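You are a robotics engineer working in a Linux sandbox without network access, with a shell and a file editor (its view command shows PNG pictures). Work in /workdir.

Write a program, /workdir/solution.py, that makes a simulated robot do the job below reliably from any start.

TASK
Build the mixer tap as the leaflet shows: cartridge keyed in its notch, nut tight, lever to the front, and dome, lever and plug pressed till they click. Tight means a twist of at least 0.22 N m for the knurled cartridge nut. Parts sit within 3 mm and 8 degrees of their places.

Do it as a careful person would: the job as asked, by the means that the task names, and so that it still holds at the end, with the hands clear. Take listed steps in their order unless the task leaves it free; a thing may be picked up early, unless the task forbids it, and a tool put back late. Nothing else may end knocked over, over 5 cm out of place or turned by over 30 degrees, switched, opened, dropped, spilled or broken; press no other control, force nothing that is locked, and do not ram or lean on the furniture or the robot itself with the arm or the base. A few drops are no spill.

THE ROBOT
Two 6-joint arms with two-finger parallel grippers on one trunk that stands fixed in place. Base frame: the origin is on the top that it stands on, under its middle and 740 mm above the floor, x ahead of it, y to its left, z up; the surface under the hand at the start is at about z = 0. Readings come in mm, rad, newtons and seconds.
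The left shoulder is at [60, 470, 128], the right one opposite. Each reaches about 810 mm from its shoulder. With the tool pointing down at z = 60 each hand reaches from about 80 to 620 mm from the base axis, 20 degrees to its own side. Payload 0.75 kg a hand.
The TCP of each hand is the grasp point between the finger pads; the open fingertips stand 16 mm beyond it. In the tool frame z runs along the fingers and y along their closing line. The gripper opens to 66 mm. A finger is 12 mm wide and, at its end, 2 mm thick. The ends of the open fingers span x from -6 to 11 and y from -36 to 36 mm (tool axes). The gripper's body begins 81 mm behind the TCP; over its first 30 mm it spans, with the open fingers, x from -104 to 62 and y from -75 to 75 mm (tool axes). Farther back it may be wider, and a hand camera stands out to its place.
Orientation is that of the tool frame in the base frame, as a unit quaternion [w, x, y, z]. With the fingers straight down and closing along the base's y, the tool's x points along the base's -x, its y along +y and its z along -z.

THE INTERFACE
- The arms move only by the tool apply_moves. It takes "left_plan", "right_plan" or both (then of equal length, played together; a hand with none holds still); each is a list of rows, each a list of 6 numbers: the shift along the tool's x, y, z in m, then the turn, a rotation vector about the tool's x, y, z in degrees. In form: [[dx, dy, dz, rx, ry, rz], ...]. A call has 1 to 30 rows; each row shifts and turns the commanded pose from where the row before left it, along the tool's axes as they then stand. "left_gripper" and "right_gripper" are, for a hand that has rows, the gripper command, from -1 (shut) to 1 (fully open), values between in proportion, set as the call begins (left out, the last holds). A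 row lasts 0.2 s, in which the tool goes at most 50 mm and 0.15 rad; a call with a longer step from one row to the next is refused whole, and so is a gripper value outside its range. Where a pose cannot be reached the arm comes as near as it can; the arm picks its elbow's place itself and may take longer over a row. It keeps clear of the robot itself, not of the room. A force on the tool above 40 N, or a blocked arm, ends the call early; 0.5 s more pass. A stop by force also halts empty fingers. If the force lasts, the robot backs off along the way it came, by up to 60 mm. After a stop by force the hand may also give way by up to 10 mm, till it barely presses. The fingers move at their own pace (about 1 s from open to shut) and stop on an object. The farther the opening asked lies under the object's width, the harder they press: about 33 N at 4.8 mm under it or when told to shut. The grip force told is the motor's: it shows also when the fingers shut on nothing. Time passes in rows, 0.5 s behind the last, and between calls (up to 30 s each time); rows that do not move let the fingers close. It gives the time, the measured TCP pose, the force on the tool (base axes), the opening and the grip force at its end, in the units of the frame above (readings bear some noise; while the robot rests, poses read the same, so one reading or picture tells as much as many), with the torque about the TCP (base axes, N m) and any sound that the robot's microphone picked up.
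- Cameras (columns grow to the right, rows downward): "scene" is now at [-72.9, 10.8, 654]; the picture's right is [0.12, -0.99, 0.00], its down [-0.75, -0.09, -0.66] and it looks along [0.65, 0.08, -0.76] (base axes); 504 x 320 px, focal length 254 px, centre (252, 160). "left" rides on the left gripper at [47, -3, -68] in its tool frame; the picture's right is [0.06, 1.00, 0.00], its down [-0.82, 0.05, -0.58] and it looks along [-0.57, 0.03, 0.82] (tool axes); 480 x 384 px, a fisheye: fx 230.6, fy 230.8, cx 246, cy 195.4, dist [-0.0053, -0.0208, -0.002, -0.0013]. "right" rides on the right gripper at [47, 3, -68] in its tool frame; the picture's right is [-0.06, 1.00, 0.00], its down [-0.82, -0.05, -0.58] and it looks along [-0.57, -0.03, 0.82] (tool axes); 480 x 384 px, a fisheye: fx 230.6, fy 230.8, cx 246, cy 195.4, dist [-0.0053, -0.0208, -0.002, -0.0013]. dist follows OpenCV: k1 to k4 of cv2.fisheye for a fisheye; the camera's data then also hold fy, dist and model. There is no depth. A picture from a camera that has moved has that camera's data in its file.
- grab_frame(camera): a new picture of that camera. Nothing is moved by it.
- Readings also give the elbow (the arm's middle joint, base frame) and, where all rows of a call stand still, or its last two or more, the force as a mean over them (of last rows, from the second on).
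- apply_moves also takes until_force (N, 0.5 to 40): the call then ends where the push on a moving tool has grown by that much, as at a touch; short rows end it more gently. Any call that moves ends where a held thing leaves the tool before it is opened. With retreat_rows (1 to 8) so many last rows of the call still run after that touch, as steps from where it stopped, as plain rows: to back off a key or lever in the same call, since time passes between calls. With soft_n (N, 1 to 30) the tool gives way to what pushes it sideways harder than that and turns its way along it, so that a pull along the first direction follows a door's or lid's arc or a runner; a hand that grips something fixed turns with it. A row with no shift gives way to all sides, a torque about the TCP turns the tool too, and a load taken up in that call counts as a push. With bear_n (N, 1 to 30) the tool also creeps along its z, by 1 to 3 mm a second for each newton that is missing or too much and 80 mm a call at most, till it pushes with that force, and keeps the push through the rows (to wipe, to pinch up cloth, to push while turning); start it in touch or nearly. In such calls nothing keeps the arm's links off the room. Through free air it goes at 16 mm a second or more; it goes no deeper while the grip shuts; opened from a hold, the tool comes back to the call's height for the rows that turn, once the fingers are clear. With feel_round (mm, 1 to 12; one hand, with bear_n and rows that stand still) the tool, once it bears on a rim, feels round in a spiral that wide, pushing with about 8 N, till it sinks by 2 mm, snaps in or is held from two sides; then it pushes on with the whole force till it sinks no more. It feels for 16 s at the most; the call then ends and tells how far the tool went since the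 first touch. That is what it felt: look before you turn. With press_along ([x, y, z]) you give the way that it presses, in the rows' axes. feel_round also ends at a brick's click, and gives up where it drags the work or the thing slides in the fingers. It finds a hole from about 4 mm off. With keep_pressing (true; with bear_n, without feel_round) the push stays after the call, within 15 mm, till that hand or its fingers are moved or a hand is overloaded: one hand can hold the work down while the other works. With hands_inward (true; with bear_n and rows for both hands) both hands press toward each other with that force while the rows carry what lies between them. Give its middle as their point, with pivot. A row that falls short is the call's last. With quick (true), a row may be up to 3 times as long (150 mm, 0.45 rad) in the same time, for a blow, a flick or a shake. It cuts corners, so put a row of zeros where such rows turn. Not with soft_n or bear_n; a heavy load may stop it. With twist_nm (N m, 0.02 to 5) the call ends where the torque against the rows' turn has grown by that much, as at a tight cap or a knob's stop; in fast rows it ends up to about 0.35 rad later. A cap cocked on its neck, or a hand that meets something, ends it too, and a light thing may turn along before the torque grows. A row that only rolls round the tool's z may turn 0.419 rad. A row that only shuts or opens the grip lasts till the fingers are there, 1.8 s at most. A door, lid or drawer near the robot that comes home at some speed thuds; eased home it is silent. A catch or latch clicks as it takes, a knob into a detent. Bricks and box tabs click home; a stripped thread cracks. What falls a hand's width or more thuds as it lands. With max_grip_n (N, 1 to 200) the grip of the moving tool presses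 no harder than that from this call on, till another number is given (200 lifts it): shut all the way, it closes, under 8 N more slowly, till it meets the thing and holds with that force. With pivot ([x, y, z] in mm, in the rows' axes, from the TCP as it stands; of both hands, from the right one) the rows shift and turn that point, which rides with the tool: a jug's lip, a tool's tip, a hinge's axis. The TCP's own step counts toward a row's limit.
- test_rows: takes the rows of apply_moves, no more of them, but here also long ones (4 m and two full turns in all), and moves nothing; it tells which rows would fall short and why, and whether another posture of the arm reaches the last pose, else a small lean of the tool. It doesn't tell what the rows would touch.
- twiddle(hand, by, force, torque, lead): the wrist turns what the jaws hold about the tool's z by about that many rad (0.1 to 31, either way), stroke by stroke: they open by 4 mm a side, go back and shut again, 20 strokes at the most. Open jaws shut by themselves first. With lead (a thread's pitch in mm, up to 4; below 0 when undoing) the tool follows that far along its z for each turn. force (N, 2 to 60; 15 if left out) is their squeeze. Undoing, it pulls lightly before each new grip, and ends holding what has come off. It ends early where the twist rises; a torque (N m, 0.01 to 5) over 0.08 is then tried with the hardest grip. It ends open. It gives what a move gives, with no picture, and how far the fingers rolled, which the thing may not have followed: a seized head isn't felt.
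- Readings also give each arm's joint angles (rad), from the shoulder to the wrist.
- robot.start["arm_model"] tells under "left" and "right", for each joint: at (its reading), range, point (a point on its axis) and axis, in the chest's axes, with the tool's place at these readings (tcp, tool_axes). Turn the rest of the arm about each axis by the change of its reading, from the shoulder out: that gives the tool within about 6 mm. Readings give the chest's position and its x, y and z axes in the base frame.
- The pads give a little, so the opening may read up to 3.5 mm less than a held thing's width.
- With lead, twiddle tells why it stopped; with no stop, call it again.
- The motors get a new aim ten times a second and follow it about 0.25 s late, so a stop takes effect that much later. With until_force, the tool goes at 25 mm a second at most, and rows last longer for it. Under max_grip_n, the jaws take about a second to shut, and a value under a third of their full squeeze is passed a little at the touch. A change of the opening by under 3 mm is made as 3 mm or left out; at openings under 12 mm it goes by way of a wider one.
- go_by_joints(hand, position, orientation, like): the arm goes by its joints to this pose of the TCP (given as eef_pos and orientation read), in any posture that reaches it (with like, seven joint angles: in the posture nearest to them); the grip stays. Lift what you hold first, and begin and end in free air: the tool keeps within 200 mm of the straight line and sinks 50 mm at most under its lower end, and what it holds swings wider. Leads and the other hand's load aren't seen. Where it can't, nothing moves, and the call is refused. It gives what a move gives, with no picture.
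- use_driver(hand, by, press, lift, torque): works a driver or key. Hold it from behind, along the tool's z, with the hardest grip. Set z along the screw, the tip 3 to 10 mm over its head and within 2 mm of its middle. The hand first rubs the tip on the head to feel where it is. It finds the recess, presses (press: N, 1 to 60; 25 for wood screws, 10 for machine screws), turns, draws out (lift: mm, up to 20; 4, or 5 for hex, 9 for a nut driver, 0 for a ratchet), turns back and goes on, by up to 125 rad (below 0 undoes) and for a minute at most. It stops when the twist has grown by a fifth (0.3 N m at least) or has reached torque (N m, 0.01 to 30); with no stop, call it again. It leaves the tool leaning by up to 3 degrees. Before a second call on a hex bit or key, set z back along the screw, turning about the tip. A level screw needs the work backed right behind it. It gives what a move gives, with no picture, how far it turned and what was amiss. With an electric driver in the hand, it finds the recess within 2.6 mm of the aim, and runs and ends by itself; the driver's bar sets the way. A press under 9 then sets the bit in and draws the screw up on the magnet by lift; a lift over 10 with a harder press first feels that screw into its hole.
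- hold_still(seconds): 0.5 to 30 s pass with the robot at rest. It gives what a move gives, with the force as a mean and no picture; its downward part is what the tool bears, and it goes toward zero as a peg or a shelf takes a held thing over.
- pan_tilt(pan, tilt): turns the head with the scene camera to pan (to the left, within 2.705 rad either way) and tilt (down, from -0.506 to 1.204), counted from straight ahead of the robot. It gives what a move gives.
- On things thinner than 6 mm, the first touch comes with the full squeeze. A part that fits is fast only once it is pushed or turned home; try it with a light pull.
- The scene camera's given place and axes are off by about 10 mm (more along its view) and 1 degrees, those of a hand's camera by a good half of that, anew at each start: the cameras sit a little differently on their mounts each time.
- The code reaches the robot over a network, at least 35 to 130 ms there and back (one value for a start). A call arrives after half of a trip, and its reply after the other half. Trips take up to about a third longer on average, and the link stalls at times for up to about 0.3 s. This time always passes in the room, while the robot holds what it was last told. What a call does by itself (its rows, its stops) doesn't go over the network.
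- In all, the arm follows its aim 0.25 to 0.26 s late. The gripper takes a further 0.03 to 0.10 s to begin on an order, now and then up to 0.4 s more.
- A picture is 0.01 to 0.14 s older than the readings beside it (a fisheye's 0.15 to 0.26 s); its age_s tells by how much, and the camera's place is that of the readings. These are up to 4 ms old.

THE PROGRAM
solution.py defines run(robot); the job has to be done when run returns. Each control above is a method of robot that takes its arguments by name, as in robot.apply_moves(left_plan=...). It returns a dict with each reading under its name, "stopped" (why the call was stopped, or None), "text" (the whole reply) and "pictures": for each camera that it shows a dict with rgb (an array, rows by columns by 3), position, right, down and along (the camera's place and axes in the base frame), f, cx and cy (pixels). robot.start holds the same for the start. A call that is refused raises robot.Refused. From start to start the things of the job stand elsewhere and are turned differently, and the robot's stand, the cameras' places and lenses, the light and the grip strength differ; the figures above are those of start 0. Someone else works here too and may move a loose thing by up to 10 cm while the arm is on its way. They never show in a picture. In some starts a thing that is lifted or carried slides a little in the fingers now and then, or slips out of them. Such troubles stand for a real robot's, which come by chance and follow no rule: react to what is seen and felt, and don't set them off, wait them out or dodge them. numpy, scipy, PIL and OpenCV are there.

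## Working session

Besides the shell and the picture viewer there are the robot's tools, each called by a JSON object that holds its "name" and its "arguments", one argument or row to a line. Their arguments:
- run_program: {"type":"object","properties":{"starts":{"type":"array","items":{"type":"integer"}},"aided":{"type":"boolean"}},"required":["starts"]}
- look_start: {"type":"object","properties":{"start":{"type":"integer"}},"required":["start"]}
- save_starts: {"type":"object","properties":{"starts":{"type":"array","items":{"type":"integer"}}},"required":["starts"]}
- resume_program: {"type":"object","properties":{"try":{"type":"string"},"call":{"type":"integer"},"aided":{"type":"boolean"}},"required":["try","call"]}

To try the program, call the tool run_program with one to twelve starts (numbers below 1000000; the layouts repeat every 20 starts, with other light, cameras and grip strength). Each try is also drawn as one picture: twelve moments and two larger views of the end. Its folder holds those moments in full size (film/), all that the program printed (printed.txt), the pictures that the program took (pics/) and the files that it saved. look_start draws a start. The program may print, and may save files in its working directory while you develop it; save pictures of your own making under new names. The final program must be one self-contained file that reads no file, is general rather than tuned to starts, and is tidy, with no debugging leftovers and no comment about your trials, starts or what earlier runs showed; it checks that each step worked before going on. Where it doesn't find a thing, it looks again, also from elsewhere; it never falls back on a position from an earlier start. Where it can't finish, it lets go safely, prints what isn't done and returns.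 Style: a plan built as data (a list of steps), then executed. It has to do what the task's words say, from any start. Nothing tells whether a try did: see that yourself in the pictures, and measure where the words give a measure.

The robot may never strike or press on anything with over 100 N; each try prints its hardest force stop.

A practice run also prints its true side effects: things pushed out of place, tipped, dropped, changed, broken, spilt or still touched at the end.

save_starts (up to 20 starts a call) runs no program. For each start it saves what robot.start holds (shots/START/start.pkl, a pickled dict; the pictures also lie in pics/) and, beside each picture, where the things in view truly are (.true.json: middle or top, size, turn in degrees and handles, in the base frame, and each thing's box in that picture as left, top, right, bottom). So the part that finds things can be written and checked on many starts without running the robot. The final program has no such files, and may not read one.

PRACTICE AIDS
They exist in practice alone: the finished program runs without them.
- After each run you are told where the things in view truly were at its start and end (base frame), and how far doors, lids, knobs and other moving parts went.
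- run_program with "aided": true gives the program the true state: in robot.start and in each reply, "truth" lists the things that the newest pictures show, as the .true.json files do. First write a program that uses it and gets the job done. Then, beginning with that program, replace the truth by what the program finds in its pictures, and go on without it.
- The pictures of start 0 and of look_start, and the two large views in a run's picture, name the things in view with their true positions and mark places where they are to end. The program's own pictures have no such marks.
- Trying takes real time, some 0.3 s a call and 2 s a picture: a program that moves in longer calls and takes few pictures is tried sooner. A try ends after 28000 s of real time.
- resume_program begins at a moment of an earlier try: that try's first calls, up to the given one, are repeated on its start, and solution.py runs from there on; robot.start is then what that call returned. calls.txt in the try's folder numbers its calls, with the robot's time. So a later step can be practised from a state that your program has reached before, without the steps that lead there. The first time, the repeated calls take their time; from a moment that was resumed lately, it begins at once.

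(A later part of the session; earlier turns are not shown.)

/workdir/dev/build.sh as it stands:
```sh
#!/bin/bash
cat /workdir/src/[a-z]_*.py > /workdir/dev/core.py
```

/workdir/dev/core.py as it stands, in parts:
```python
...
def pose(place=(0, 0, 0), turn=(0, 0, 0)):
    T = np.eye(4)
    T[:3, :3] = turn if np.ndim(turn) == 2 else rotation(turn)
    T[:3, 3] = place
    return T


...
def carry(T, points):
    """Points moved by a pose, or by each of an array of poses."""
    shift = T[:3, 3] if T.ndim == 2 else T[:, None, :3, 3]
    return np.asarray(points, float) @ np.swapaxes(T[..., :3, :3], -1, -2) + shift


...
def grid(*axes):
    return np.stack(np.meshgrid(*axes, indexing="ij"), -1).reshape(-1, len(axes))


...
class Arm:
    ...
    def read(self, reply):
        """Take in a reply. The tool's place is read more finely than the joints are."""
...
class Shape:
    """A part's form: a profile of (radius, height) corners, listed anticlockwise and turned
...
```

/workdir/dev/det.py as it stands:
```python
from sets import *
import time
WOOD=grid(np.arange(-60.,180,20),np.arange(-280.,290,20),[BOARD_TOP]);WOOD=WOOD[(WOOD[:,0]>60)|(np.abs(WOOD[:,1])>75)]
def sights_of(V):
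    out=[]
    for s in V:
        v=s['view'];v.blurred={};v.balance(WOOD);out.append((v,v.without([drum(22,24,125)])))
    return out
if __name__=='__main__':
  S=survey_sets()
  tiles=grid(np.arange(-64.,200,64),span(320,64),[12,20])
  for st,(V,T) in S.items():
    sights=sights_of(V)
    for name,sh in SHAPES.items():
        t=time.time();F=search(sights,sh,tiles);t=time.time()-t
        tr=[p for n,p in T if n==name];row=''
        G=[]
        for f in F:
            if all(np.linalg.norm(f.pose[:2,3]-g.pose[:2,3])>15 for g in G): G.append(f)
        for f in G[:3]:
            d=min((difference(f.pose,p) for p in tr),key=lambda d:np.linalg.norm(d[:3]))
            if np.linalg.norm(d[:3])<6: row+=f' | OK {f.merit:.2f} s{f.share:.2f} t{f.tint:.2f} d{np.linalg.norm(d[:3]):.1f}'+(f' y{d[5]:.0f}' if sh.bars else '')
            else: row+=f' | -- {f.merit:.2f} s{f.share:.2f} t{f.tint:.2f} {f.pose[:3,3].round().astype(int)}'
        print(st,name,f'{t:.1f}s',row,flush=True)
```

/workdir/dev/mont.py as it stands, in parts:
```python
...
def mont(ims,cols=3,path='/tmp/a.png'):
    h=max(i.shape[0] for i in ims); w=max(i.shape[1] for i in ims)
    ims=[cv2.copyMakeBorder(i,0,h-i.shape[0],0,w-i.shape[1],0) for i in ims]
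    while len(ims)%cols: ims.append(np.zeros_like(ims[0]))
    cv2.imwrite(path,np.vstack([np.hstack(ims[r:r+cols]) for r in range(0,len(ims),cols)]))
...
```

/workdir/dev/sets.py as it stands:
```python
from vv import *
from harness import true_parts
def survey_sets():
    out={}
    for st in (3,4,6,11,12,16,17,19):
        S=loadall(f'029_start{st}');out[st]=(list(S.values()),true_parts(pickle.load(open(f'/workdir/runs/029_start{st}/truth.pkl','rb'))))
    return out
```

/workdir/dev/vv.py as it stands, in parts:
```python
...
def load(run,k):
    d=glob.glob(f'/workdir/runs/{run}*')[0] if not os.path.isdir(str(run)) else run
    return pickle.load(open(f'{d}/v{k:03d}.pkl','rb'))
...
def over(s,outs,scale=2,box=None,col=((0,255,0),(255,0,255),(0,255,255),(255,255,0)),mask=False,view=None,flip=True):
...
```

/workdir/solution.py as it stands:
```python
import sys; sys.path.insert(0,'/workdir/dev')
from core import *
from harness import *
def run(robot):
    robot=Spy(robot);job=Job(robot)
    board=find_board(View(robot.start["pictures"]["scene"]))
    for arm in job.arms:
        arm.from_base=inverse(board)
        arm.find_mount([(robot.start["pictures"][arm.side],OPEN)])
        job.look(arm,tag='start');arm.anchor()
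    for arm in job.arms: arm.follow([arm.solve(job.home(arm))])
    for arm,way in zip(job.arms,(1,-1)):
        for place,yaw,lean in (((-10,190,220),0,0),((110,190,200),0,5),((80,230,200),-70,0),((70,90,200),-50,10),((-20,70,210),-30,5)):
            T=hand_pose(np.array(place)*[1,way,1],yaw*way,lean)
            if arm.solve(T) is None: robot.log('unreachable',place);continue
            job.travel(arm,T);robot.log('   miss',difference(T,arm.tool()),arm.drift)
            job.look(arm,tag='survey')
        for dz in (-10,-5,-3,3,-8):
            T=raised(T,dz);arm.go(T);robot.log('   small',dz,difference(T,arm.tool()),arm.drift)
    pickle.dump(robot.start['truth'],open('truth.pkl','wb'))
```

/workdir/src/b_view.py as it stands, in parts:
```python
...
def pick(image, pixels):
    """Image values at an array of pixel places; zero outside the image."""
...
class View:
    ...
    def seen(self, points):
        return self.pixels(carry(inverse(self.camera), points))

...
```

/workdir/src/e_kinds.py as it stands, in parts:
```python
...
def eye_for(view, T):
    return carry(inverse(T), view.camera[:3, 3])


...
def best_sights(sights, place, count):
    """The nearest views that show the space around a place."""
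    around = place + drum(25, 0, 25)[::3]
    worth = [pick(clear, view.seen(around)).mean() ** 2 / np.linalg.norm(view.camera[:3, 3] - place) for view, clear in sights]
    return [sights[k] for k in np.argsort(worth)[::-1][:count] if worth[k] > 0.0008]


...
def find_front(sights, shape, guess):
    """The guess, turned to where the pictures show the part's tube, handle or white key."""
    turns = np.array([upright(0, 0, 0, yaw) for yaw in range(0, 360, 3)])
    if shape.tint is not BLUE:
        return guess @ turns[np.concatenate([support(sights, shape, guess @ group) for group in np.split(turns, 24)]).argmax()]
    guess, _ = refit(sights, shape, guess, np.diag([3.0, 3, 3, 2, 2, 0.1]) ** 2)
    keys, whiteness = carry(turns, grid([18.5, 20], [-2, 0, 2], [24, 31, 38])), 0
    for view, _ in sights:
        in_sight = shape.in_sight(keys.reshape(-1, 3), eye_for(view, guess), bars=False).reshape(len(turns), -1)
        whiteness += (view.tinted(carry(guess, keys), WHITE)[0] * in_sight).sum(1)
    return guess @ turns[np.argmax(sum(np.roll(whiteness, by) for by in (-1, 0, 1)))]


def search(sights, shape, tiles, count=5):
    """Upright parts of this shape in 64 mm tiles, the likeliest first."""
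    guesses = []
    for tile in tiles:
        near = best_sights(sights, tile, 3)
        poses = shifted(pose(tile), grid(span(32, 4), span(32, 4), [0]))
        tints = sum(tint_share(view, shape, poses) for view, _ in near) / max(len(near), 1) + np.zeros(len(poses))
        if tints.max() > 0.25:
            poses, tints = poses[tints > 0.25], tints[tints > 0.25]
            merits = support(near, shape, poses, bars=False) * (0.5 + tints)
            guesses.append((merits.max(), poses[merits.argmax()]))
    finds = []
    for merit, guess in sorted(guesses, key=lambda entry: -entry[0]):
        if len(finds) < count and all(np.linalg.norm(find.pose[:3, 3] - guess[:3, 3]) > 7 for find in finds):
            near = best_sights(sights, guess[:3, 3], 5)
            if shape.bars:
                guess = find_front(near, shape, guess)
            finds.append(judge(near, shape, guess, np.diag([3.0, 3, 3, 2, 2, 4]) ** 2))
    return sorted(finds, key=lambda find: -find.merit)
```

```bash
cd /workdir && python - <<'EOF'
p='src/e_kinds.py';s=open(p).read()
a=s.index('    keys, whiteness =');b=s.index('def search')
s=s[:a]+'''    keys, contrast = carry(turns, grid([18.5, 20], [-2, 0, 2], [24, 31, 38])), 0
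    for view, clear in sights:
        places = view.seen(carry(guess, keys))
        in_sight = shape.in_sight(keys.reshape(-1, 3), eye_for(view, guess), bars=False).reshape(len(turns), -1)
        white = (pick(view.rgb, places) / view.white * [1.25, 1.15, 1]).min(-1)
        beside = np.maximum(np.roll(white, 7, 0), np.roll(white, -7, 0))
        contrast += (np.clip(white - beside, -0.1, 0.4) * in_sight * pick(clear, places)).sum(1)
    return guess @ turns[np.argmax(sum(np.roll(contrast, by) for by in (-1, 0, 1)))]


'''+s[b:]
s=s.replace('''        if len(finds) < count and all(np.linalg.norm(find.pose[:3, 3] - guess[:3, 3]) > 7 for find in finds):
            near = best_sights(sights, guess[:3, 3], 5)
''','''        near = best_sights(sights, guess[:3, 3], 5) if len(finds) < count else []
        if near and all(np.linalg.norm(find.pose[:3, 3] - guess[:3, 3]) > 7 for find in finds):
''')
open(p,'w').write(s)
EOF
bash dev/build.sh; cd dev; python det.py | cut -c1-120 | awk '/cartr/ || $1>6'
```

```text
3 cartridge 0.8s  | OK 0.66 s0.66 t0.67 d0.3 y-2 | -- 0.20 s0.20 t0.86 [ 138 -334    3] | -- 0.15 s0.15 t0.67 [ 226 -321
4 cartridge 0.9s  | OK 0.73 s0.73 t0.84 d0.3 y-0 | -- 0.22 s0.22 t0.62 [ 185 -305   12]
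6 cartridge 0.8s  | OK 0.63 s0.63 t0.77 d0.9 y1 | -- 0.17 s0.17 t0.80 [ 139 -330    7] | -- 0.16 s0.16 t0.69 [ 210 -322 
11 black ring 0.7s  | OK 0.68 s0.68 t0.62 d0.6 | -- 0.28 s0.28 t0.85 [ 27 -38  16] | -- 0.13 s0.16 t0.45 [-8 -6 14]
11 white ring 1.0s  | OK 0.75 s0.75 t0.90 d0.8 | OK 0.72 s0.72 t0.89 d0.8
11 spout 2.3s  | OK 0.61 s0.61 t0.90 d0.3 y0 | -- 0.19 s0.30 t0.24 [-30 137   9] | -- 0.18 s0.19 t0.57 [ 17 -37   4]
11 cartridge 0.8s  | OK 0.71 s0.71 t0.77 d0.9 y1 | -- 0.16 s0.16 t0.65 [ 210 -320    9] | -- 0.16 s0.16 t0.65 [ 189 -306
11 nut 0.5s  | OK 0.78 s0.78 t0.69 d0.5
11 dome 1.4s  | OK 0.67 s0.67 t0.89 d0.8 | -- 0.20 s0.20 t0.67 [-26 -46  20] | -- 0.20 s0.34 t0.20 [-28 136   6]
11 lever 1.7s  | OK 0.62 s0.62 t0.90 d1.4 y0 | -- 0.24 s0.26 t0.49 [ -32 -122   14]
11 plug 0.3s  | OK 0.69 s0.69 t0.86 d0.7
12 black ring 0.7s  | OK 0.66 s0.66 t0.70 d0.5 | -- 0.25 s0.25 t0.86 [ 27 -39  15]
12 white ring 0.9s  | OK 0.77 s0.77 t0.90 d0.8 | OK 0.76 s0.76 t0.90 d1.2
12 spout 2.3s  | OK 0.61 s0.61 t0.90 d0.7 y0 | -- 0.27 s0.27 t0.83 [ 209 -210   10] | -- 0.26 s0.26 t0.63 [ 222 -160   2
12 cartridge 0.9s  | OK 0.66 s0.66 t0.82 d0.8 y2 | -- 0.17 s0.17 t0.75 [ 212 -321    7] | -- 0.13 s0.13 t0.77 [ 28 -51  
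12 nut 0.5s  | OK 0.79 s0.79 t0.74 d0.2
12 dome 1.4s  | OK 0.63 s0.63 t0.90 d0.8 | -- 0.27 s0.27 t0.76 [218 -74   8] | -- 0.25 s0.25 t0.90 [ 231 -216    8]
12 lever 1.7s  | OK 0.58 s0.58 t0.90 d0.6 y-0 | -- 0.33 s0.33 t0.66 [223 -67  19] | -- 0.26 s0.26 t0.69 [ 218 -178   15]
12 plug 0.3s  | OK 0.66 s0.66 t0.90 d0.5
16 black ring 0.7s  | OK 0.75 s0.75 t0.73 d0.3 | -- 0.26 s0.26 t0.86 [ 28 -38  14]
16 white ring 0.9s  | OK 0.78 s0.78 t0.90 d1.2 | OK 0.75 s0.75 t0.90 d0.9
16 spout 2.2s  | OK 0.64 s0.64 t0.90 d0.3 y-0 | -- 0.22 s0.22 t0.88 [164 154  13] | -- 0.20 s0.30 t0.29 [-32 230  12]
16 cartridge 0.9s  | OK 0.72 s0.72 t0.88 d1.0 y2 | -- 0.19 s0.19 t0.81 [ 227 -326    3] | -- 0.15 s0.15 t0.76 [ 24 -49  
16 nut 0.4s  | OK 0.79 s0.79 t0.75 d0.7
16 dome 1.4s  | OK 0.71 s0.71 t0.90 d0.8 | -- 0.26 s0.34 t0.36 [-34 228   7] | -- 0.24 s0.24 t0.67 [-28 -46  14]
16 lever 1.7s  | OK 0.67 s0.67 t0.90 d0.9 y0 | -- 0.29 s0.31 t0.53 [ -27 -122   19] | -- 0.26 s0.26 t0.59 [  56 -141   2
16 plug 0.3s  | OK 0.72 s0.72 t0.87 d0.3
17 black ring 0.7s  | OK 0.65 s0.65 t0.63 d1.0 | -- 0.26 s0.26 t0.82 [ 27 -38  16] | -- 0.10 s0.13 t0.37 [-8 -3 15]
17 white ring 0.9s  | OK 0.69 s0.69 t0.90 d1.0 | OK 0.69 s0.69 t0.90 d2.0
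17 spout 2.3s  | OK 0.65 s0.65 t0.85 d2.1 y0 | -- 0.27 s0.27 t0.86 [168  93  24] | -- 0.18 s0.18 t0.90 [ 216 -193   21]
17 cartridge 0.9s  | OK 0.58 s0.58 t0.71 d3.4 y1 | -- 0.19 s0.23 t0.42 [162 356  18] | -- 0.19 s0.19 t0.73 [ 221 -320   
17 nut 0.5s  | OK 0.71 s0.71 t0.72 d3.1 | -- 0.16 s0.20 t0.41 [139 103  24] | -- 0.03 s0.03 t0.37 [ 2 -6 12]
17 dome 1.6s  | OK 0.56 s0.56 t0.90 d2.6 | -- 0.41 s0.43 t0.55 [172 222  28] | -- 0.22 s0.22 t0.88 [180 178  11]
17 lever 1.9s  | OK 0.62 s0.62 t0.90 d1.9 y-0 | -- 0.31 s0.31 t0.90 [185 186  19] | -- 0.27 s0.27 t0.89 [199 191   7]
17 plug 0.3s  | OK 0.57 s0.57 t0.89 d4.2
19 black ring 0.8s  | OK 0.70 s0.70 t0.67 d0.3 | -- 0.24 s0.24 t0.82 [ 26 -40  21]
19 white ring 1.1s  | OK 0.75 s0.75 t0.90 d1.3 | OK 0.73 s0.73 t0.90 d1.4
19 spout 2.5s  | OK 0.65 s0.65 t0.90 d0.5 y-0 | -- 0.23 s0.32 t0.33 [-30 134  10] | -- 0.20 s0.20 t0.88 [198  87   9]
19 cartridge 0.8s  | OK 0.69 s0.69 t0.68 d0.5 y-1 | -- 0.19 s0.19 t0.85 [ -42 -328   11] | -- 0.16 s0.16 t0.78 [ 212 -32
19 nut 0.6s  | OK 0.75 s0.75 t0.68 d0.7
19 dome 1.5s  | OK 0.58 s0.58 t0.90 d0.5 | -- 0.29 s0.35 t0.43 [-35 228   5]
19 lever 1.8s  | OK 0.59 s0.59 t0.90 d0.6 y0 | -- 0.25 s0.25 t0.78 [-42  -8  11] | -- 0.22 s0.24 t0.53 [  -6 -145   13]
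19 plug 0.4s  | OK 0.62 s0.62 t0.84 d1.4 | -- 0.04 s0.10 t0.01 [  29 -220   14]
```

```bash
cd /workdir/runs; for r in 020 022 023 027; do echo "=== $r"; cat ${r}_start0/solution.py | tail -n +4; done; for r in 020 022 023; do echo "=== $r"; grep -v "look\|route" ${r}_start0/log.txt | cut -c1-170 | tail -32; done
```

```text
=== 020
def run(robot):
    job=restore(robot,'/workdir/runs/017_start0/ck_done4.pkl');robot=job.robot
    arm=job.arms[1];part=[p for p in job.parts if p.name=='cartridge'][0]
    part.pose=upright(0,0,103.5,180)
    h=part.in_hand;hold=pose((0,0,19))@inverse(h)
    arm.go(raised(part.pose@hold,5));arm.go(part.pose@hold);arm.set_grip(0)
    part.in_hand=inverse(arm.tool())@part.pose
    z=job.state(arm,part,'regrip')
    for F in (0,3,6,9,9,12,12,15,15,20,20,25,25):
        ok=arm.push(job.aim(arm,part,z-2,180),F,np.array([0,0,z]));z=job.state(arm,part,f'push {F}')
        if not ok: break
    job.look(arm,None,'pushed');tell(robot,'cartr')
    arm.go(raised(arm.tool(),0),free=False);job.state(arm,part,f'relax')
    job.release(Step('cartridge',(17,23,40),15,124,84),arm,part);tell(robot,'cartr','body');save(job,'done4')
=== 022
def run(robot):
    job=restore(robot,'/workdir/runs/021_start0/ck_pre.pkl');robot=job.robot
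    arm=job.arms[1]
    T=hand_pose((0,0,120+3+16),30,0)
    arm.go(raised(T,12));arm.go(raised(T,6));arm.go(T,within=0.8)
    def roll(to,**kw):
        c=arm.command.copy();c[5]=to
        ok=arm.play([c],rests=2,**kw)
        robot.log('roll',round(to,2),round(arm.joints[5],3),ok,'M',arm.reply['right_torque'],'F',arm.force,'w',arm.width,difference(arm.tool(),T)[:5]);return ok
    for k in range(6):
        roll(-2.8);job.look(arm);tell(robot,'nut')
        arm.set_grip(0,max_grip_n=20)
        for to in (-1.4,0,1.4,2.8):
            if not roll(to,twist_nm=0.3): break
        else:
            arm.set_grip(60);continue
        job.look(arm);tell(robot,'nut');save(job,'tight')
        for _ in range(8):
            roll(arm.command[5]+0.03)
            if abs(arm.reply['right_torque'][2])>0.45: break
        arm.set_grip(60);job.look(arm);tell(robot,'nut','body');save(job,'done')
        break
=== 023
def run(robot):
    job=restore(robot,'/workdir/runs/022_start0/ck_done.pkl');robot=job.robot
    [p for p in job.parts if p.name=='nut'][0].pose[2,3]=116
    arm=job.arms[1]
    arm.set_grip(62,max_grip_n=200)
    arm.go(raised(arm.tool(),50))
    st=Step('dome',(29,18,36),10,163,98);i=6
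    part=[p for p in job.parts if p.name==st.name and not p.fitted][0]
    arm,end=job.take(st,part);tell(robot,st.name[:5]);save(job,f'took{i}')
    job.bring(st,arm,part,end);tell(robot,st.name[:5],'body');save(job,f'over{i}')
    for z in (150,138,130,120,110,104):
        ok=arm.go(job.aim(arm,part,z,end),free=False);zz=job.state(arm,part,f'down {z}')
        if zz>z+3.5: break
    job.look(arm,part);tell(robot,'dome');save(job,'low6')
    z=zz
    for F in (0,3,6,9,12,15,20,25,30):
        ok=arm.push(job.aim(arm,part,z-2,end),F,np.array([0,0,z]));z=job.state(arm,part,f'push {F}')
        if not ok or arm.clicked(): break
    job.check_hold(arm,part);tell(robot,'dome')
    arm.go(raised(arm.tool(),0),free=False);job.state(arm,part,f'relax')
    job.release(st,arm,part);tell(robot,'dome','body');save(job,'done6')
=== 027
def run(robot):
    job=restore(robot,'/workdir/runs/026_start0/ck_done8.pkl');robot=job.robot
    [p for p in job.parts if p.name=='plug'][0].pose=upright(0,0,166)
    part=[p for p in job.parts if p.name=='spout'][0]
    def astride(yaw,skew,lean): return upright(0,0,42,yaw)@hand_pose((118,0,60),180+skew,lean)
    for arm in job.arms:
        for yaw in range(135,271,15):
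            robot.log(arm.side,yaw,[(s,l) for s in (-30,0,30) for l in (0,10,20,30) if (q:=arm.solve(astride(yaw,s,l))) is not None and job.strain(arm,astride(yaw,s,l))<30 and q[4]>0.6 and arm.solve(raised(astride(yaw,s,l),50)) is not None])
    for arm,a,b,skew,lean in ((job.arms[0],134,200,-30,15),(job.arms[1],195,270,0,15)):
        arm.set_grip(56)
        job.travel(arm,raised(astride(a,skew,lean),60));arm.resync()
        job.look(arm,tag='swivel');tell(robot,'spout')
        arm.go(astride(a,skew,lean));job.look(arm,tag='swivel')
        for y0,y1 in zip(np.linspace(a,b,4),np.linspace(a,b,4)[1:]):
            ok=arm.follow([arm.solve(astride(y,skew,lean),arm.joints[5]) for y in np.linspace(y0,y1,7)[1:]],free=False)
            robot.log('swept',y1,ok,arm.force,difference(arm.tool(),astride(y1,skew,lean)))
        if b==270:
            arm.go(astride(b,skew,lean),free=False);arm.set_grip(24);robot.log(arm.width,arm.force);job.look(arm,tag='swivel');arm.set_grip(50)
        job.look(arm,tag='swivel');tell(robot,'spout','body','lever','plug')
        part.pose=upright(0,0,42,b-5)
        arm.go(raised(arm.tool(),60))
    job.look(arm,tag='swivel');save(job,'end')
    job.route(arm,job.home(arm))
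=== 020
[195 223s]     regrip [  0.    0.  103.5] tilt 0.0 yaw 180.0 F [2.23 7.02 0.13] w 22.4
[196 224s]     push 0 [  0.18   0.2  103.36] tilt 0.2 yaw -180.0 F [1.27 2.93 7.08] w 22.4
[197 226s]     push 3 [  0.12   0.17 103.23] tilt 0.2 yaw -180.0 F [ 0.22  0.6  10.79] w 22.4
[198 227s]     push 6 [  0.36   0.2  103.04] tilt 0.2 yaw -179.9 F [-2.34 -5.06  8.49] w 22.4
[199 228s]     push 9 [ 0.01 -0.16 98.21] tilt 0.2 yaw 179.8 F [-0.27 -0.2  11.01] w 22.4
[200 230s]     push 9 [ 0.21 -0.06 98.26] tilt 0.2 yaw 180.0 F [ 2.45  6.15 11.26] w 22.4
[201 231s]     push 12 [ 0.25 -0.11 98.07] tilt 0.1 yaw 180.0 F [-2.94 -5.88 14.48] w 22.4
[202 232s]     push 12 [ 0.38 -0.1  98.  ] tilt 0.2 yaw -180.0 F [-0.83 -2.73 17.01] w 22.4
[203 234s]     push 15 [ 0.36  0.47 96.29] tilt 0.3 yaw -180.0 F [ 0.57  0.95 18.86] w 22.4
[204 235s]     push 15 [ 0.45  0.37 95.32] tilt 0.2 yaw 180.0 F [ 0.49 -0.1  17.7 ] w 22.4
[205 236s]     push 20 [ 0.21  0.04 92.4 ] tilt 0.2 yaw -179.8 F [-1.55 -0.75 25.69] w 22.4
[206 238s]     push 20 [ 0.14  0.13 92.42] tilt 0.1 yaw -179.8 F [ 1.5   4.81 22.33] w 22.4
[207 239s]     push 25 [ 0.1   0.07 92.14] tilt 0.2 yaw -179.8 F [ 0.15  4.73 31.48] w 22.4
[208 240s]     push 25 [-0.03  0.09 92.04] tilt 0.2 yaw -179.9 F [-3.07 -4.82 32.09] w 22.4
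[209 240s]       TRUE blue tap cartridge [273.0, 10.0, 127.0] -91.0 1 [92.0, 162.0] {}
[209 240s]       TRUE knurled cartridge nut [245.0, -210.0, 22.0] -90.0 0 [12.0, 31.0] {}
[210 242s]     relax [-0.13  0.07 92.48] tilt 0.2 yaw -179.8 F [-0.41 -0.79 -1.4 ] w 22.4
[215 244s]       TRUE blue tap cartridge [273.0, 10.0, 127.0] -91.0 1 [92.0, 162.0] {}
[215 244s]       TRUE knurled cartridge nut [245.0, -210.0, 22.0] -90.0 0 [12.0, 31.0] {}
[215 244s]       TRUE tap body [275.0, 10.0, 68.0] -90.0 0 [12.0, 124.0] {}
[215 244s] CHECKPOINT done4 call 215
=== 022
[256 296s] roll -2.8 -2.794 True M [0.1, -0.11, -0.06] F [-1.87 -3.58 -2.61] w 61.9 [-0.38 -0.08  0.57 -0.24  0.11]
[257 296s]       TRUE knurled cartridge nut [275.0, 10.0, 130.0] -84.0 0 [120.0, 139.0] {}
[259 301s] roll -1.4 -1.401 True M [0.02, 0.09, 0.05] F [ 0.9   1.92 -0.33] w 49.3 [-0.82  0.24  1.62  0.22 -0.08]
[260 304s] roll 0 -0.003 True M [0.17, -0.17, 0.05] F [-1.53 -2.2   0.18] w 49.3 [-0.35  0.67  1.33  0.22 -0.17]
[261 307s] roll 1.4 1.389 True M [-0.37, -0.01, 0.07] F [2.5  5.07 3.18] w 49.3 [-0.07  0.2   1.1   0.21 -0.15]
[262 311s] roll 2.8 2.791 True M [-0.16, -0.16, 0.04] F [0.82 3.76 0.36] w 49.3 [-0.26 -0.21  0.6   0.15 -0.06]
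[265 322s] roll -2.8 -2.8 True M [-0.07, 0.05, -0.03] F [2.72 5.64 1.94] w 60.2 [-0.05 -0.    2.16  0.03  0.45]
[266 322s]       TRUE knurled cartridge nut [275.0, 10.0, 129.0] -43.0 0 [119.0, 138.0] {}
[268 327s] roll -1.4 -1.412 True M [0.22, -0.13, 0.03] F [-0.05  0.34  0.1 ] w 47.9 [-0.34 -0.06  1.97  0.13 -0.29]
[269 330s] roll 0 -0.012 True M [-0.29, -0.16, 0.06] F [2.82 7.26 5.57] w 47.9 [-0.42  0.14  1.63  0.28 -0.4 ]
[270 334s] roll 1.4 1.393 True M [-0.05, 0.01, 0.06] F [-0.56 -0.26 -0.62] w 47.9 [-0.53 -0.14  1.3   0.31 -0.16]
[271 337s] roll 2.8 2.789 True M [0.25, -0.21, 0.05] F [-1.19 -1.79 -0.49] w 47.9 [-0.44 -0.13  1.02  0.31  0.07]
[274 348s] roll -2.8 -2.803 True M [-0.04, 0.02, 0.02] F [-1.93 -3.31 -1.52] w 59.8 [-0.45 -0.21  3.47  0.04  0.46]
[275 348s]       TRUE knurled cartridge nut [275.0, 10.0, 128.0] -3.0 0 [118.0, 137.0] {}
[277 353s] roll -1.4 -1.415 True M [0.06, -0.06, 0.03] F [0.97 1.92 0.17] w 49.0 [-0.31 -0.1   3.12  0.25 -0.45]
[278 356s] roll 0 -0.014 True M [-0.01, -0.11, -0.01] F [-0.87 -1.64 -0.12] w 49.0 [-0.38 -0.19  2.96  0.2  -0.35]
[279 360s] roll 1.4 1.384 True M [0.01, -0.04, 0.03] F [-0.37  0.26  0.26] w 49.0 [-0.64 -0.11  2.78  0.32 -0.17]
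[280 363s] roll 2.8 2.784 True M [0.06, -0.13, 0.09] F [-0.77 -1.    0.02] w 49.0 [-0.52  0.06  2.6   0.33  0.21]
[283 375s] roll -2.8 -2.808 True M [0.07, -0.05, 0.03] F [-1.38 -2.81 -2.  ] w 59.8 [-0.1  -0.23  3.44  0.24  0.44]
[284 375s]       TRUE knurled cartridge nut [275.0, 10.0, 126.0] 36.0 0 [117.0, 136.0] {}
[286 379s] roll -1.4 -1.417 True M [0.19, -0.15, 0.06] F [-1.66 -2.54  0.08] w 49.6 [-0.43 -0.14  3.26  0.25 -0.44]
[287 383s] roll 0 -0.021 True M [0.03, -0.16, 0.09] F [-1.01 -1.49 -0.27] w 49.6 [-0.45 -0.04  3.02  0.22 -0.37]
[288 385s]    >> apply_moves {'twist_nm': 0.3} stopped in row 8 (right hand): the torque grew by the amount asked; the commanded pose is now the measured one | stopped in
[288 385s] roll 1.4 0.668 False M [-0.12, 0.08, -0.14] F [0.66 3.69 2.3 ] w 48.3 [-0.3  -0.13  3.03  0.26 -0.38]
[289 385s]       TRUE knurled cartridge nut [275.0, 10.0, 125.0] -149.0 0 [116.0, 135.0] {}
[289 385s] CHECKPOINT tight call 289
[290 386s] roll 0.7 0.668 True M [-0.25, -0.08, 0.19] F [0.78 1.82 1.79] w 47.9 [-0.52 -0.02  3.27  0.39 -0.27]
[291 387s] roll 0.73 0.688 True M [-0.19, -0.01, 0.43] F [-0.6  -1.87  0.  ] w 47.9 [-0.81 -0.26  3.28  0.3  -0.23]
[292 388s] roll 0.76 0.714 True M [-0.14, -0.04, 0.48] F [ 0.37 -0.02  0.46] w 48.3 [-0.81 -0.26  3.28  0.31 -0.22]
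[294 389s]       TRUE knurled cartridge nut [275.0, 10.0, 125.0] -149.0 0 [116.0, 135.0] {}
[294 389s]       TRUE tap body [275.0, 10.0, 68.0] -90.0 0 [12.0, 124.0] {}
[294 389s] CHECKPOINT done call 294
=== 023
[323 420s]       TRUE chrome dome [330.0, -125.0, 65.0] -90.0 1 [41.0, 88.0] {}
[323 420s] CHECKPOINT took6 call 323
[325 425s]    hold 56.4 [-0.11  0.06 -0.08 -0.12 -0.22  0.1 ] 45 0.54 in hand [14.58  0.01 32.68] tilt 0.3
[328 427s]    hold 56.4 [-0.03 -0.05 -0.03  0.04 -0.06 -0.03] 45 0.54 in hand [14.56 -0.04 32.65] tilt 0.5
[328 427s]     over [ -0.09  -1.44 164.85] tilt 0.5 yaw -74.5 F [-0.39  0.51  2.1 ] w 56.4
[328 427s]       TRUE chrome dome [276.0, 8.0, 188.0] -75.0 1 [165.0, 212.0] {}
[328 427s]       TRUE tap body [275.0, 10.0, 68.0] -90.0 0 [12.0, 124.0] {}
[328 427s] CHECKPOINT over6 call 328
[329 428s]     down 150 [ -1.09  -1.35 145.19] tilt 0.4 yaw -74.2 F [-0.41 -0.59  1.5 ] w 56.4
[330 429s]     down 138 [  0.79  -0.74 136.93] tilt 0.2 yaw -74.7 F [ 0.5  -0.01  2.  ] w 56.4
[331 430s]     down 130 [ -0.73   1.01 128.57] tilt 0.3 yaw -74.1 F [0.31 0.6  2.8 ] w 56.4
[332 431s]     down 120 [  0.17   0.06 121.17] tilt 0.1 yaw -74.4 F [1.71 6.97 2.2 ] w 56.4
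[333 432s]     down 110 [ -0.53   0.14 110.74] tilt 0.2 yaw -74.4 F [0.44 2.39 3.3 ] w 56.4
[334 433s]     down 104 [ -0.23  -0.08 103.84] tilt 0.1 yaw -74.1 F [2.12 1.47 2.2 ] w 56.4
[335 433s]       TRUE chrome dome [275.0, 10.0, 127.0] -74.0 0 [104.0, 151.0] {}
[335 433s] CHECKPOINT low6 call 335
[336 435s]     push 0 [ -0.46  -0.02 101.79] tilt 0.1 yaw -74.5 F [0.49 1.62 2.6 ] w 56.4
[337 436s]     push 3 [-0.36  0.12 99.23] tilt 0.1 yaw -74.5 F [0.04 2.02 6.92] w 56.4
[338 438s]     push 6 [ 0.13  0.88 99.02] tilt 0.2 yaw -74.4 F [ 1.02  3.07 12.76] w 56.4
[339 439s]     push 9 [ 0.33  0.95 98.88] tilt 0.2 yaw -74.3 F [-0.32  0.01 14.01] w 56.4
[340 440s]    >> apply_moves {} None | heard: snap
[340 440s]     push 12 [ 0.2   0.67 97.51] tilt 0.2 yaw -74.0 F [-2.12 -3.05 16.4 ] w 56.4
[341 442s]     push 15 [ 0.1   0.7  97.42] tilt 0.2 yaw -74.0 F [ 0.61  2.43 18.99] w 56.4
[342 443s]     push 20 [ 0.21  0.71 95.21] tilt 0.3 yaw -74.2 F [ 2.01  7.   20.  ] w 56.4
[343 444s]     push 25 [-1.17 -2.38 79.2 ] tilt 1.7 yaw -73.5 F [ 1.57  4.24 21.16] w 56.1
[344 446s]     push 30 [-1.35 -2.84 74.13] tilt 1.1 yaw -74.0 F [ 1.85  4.95 25.07] w 55.8
[345 446s]    hold 55.8 [ 1.55 -0.53  3.04 -0.15  0.13  0.12] 4 0.04 in hand [16.11 -0.58 35.69] tilt 1.2
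[345 446s]       TRUE chrome dome [275.0, 10.0, 121.0] -81.0 0 [98.0, 144.0] {}
[346 447s]     relax [-0.88 -3.33 70.98] tilt 1.1 yaw -73.8 F [-0.72 -1.09 -3.8 ] w 55.8
[351 451s]       TRUE chrome dome [275.0, 10.0, 122.0] -81.0 0 [99.0, 145.0] {}
[351 451s]       TRUE tap body [275.0, 10.0, 68.0] -90.0 0 [12.0, 124.0] {}
[351 451s] CHECKPOINT done6 call 351
```

```bash
cd /workdir/dev; python - <<'EOF'
from det import *
S=survey_sets();ims=[]
body=Shape([(0,0),(21,0),(21,92),(20.5,100),(17.9,100),(17.9,68),(0,68)],COOLER,BRASS,(1,))
for st,k in ((3,5),(4,6),(6,11),(12,10)):
    s=S[st][0][k];ims.append(cv2.resize(over(s,[],5,box=([0,0,85],70)),(480,480)))
for run,k in (('012',2),('013',8),('013',9),('016',8)):
    try: s=load(run,k);ims.append(cv2.resize(over(s,[],2),(600,480))[:,60:540])
    except Exception as e: print(e)
mont(ims,4)
EOF
```

```text
(no output)
```

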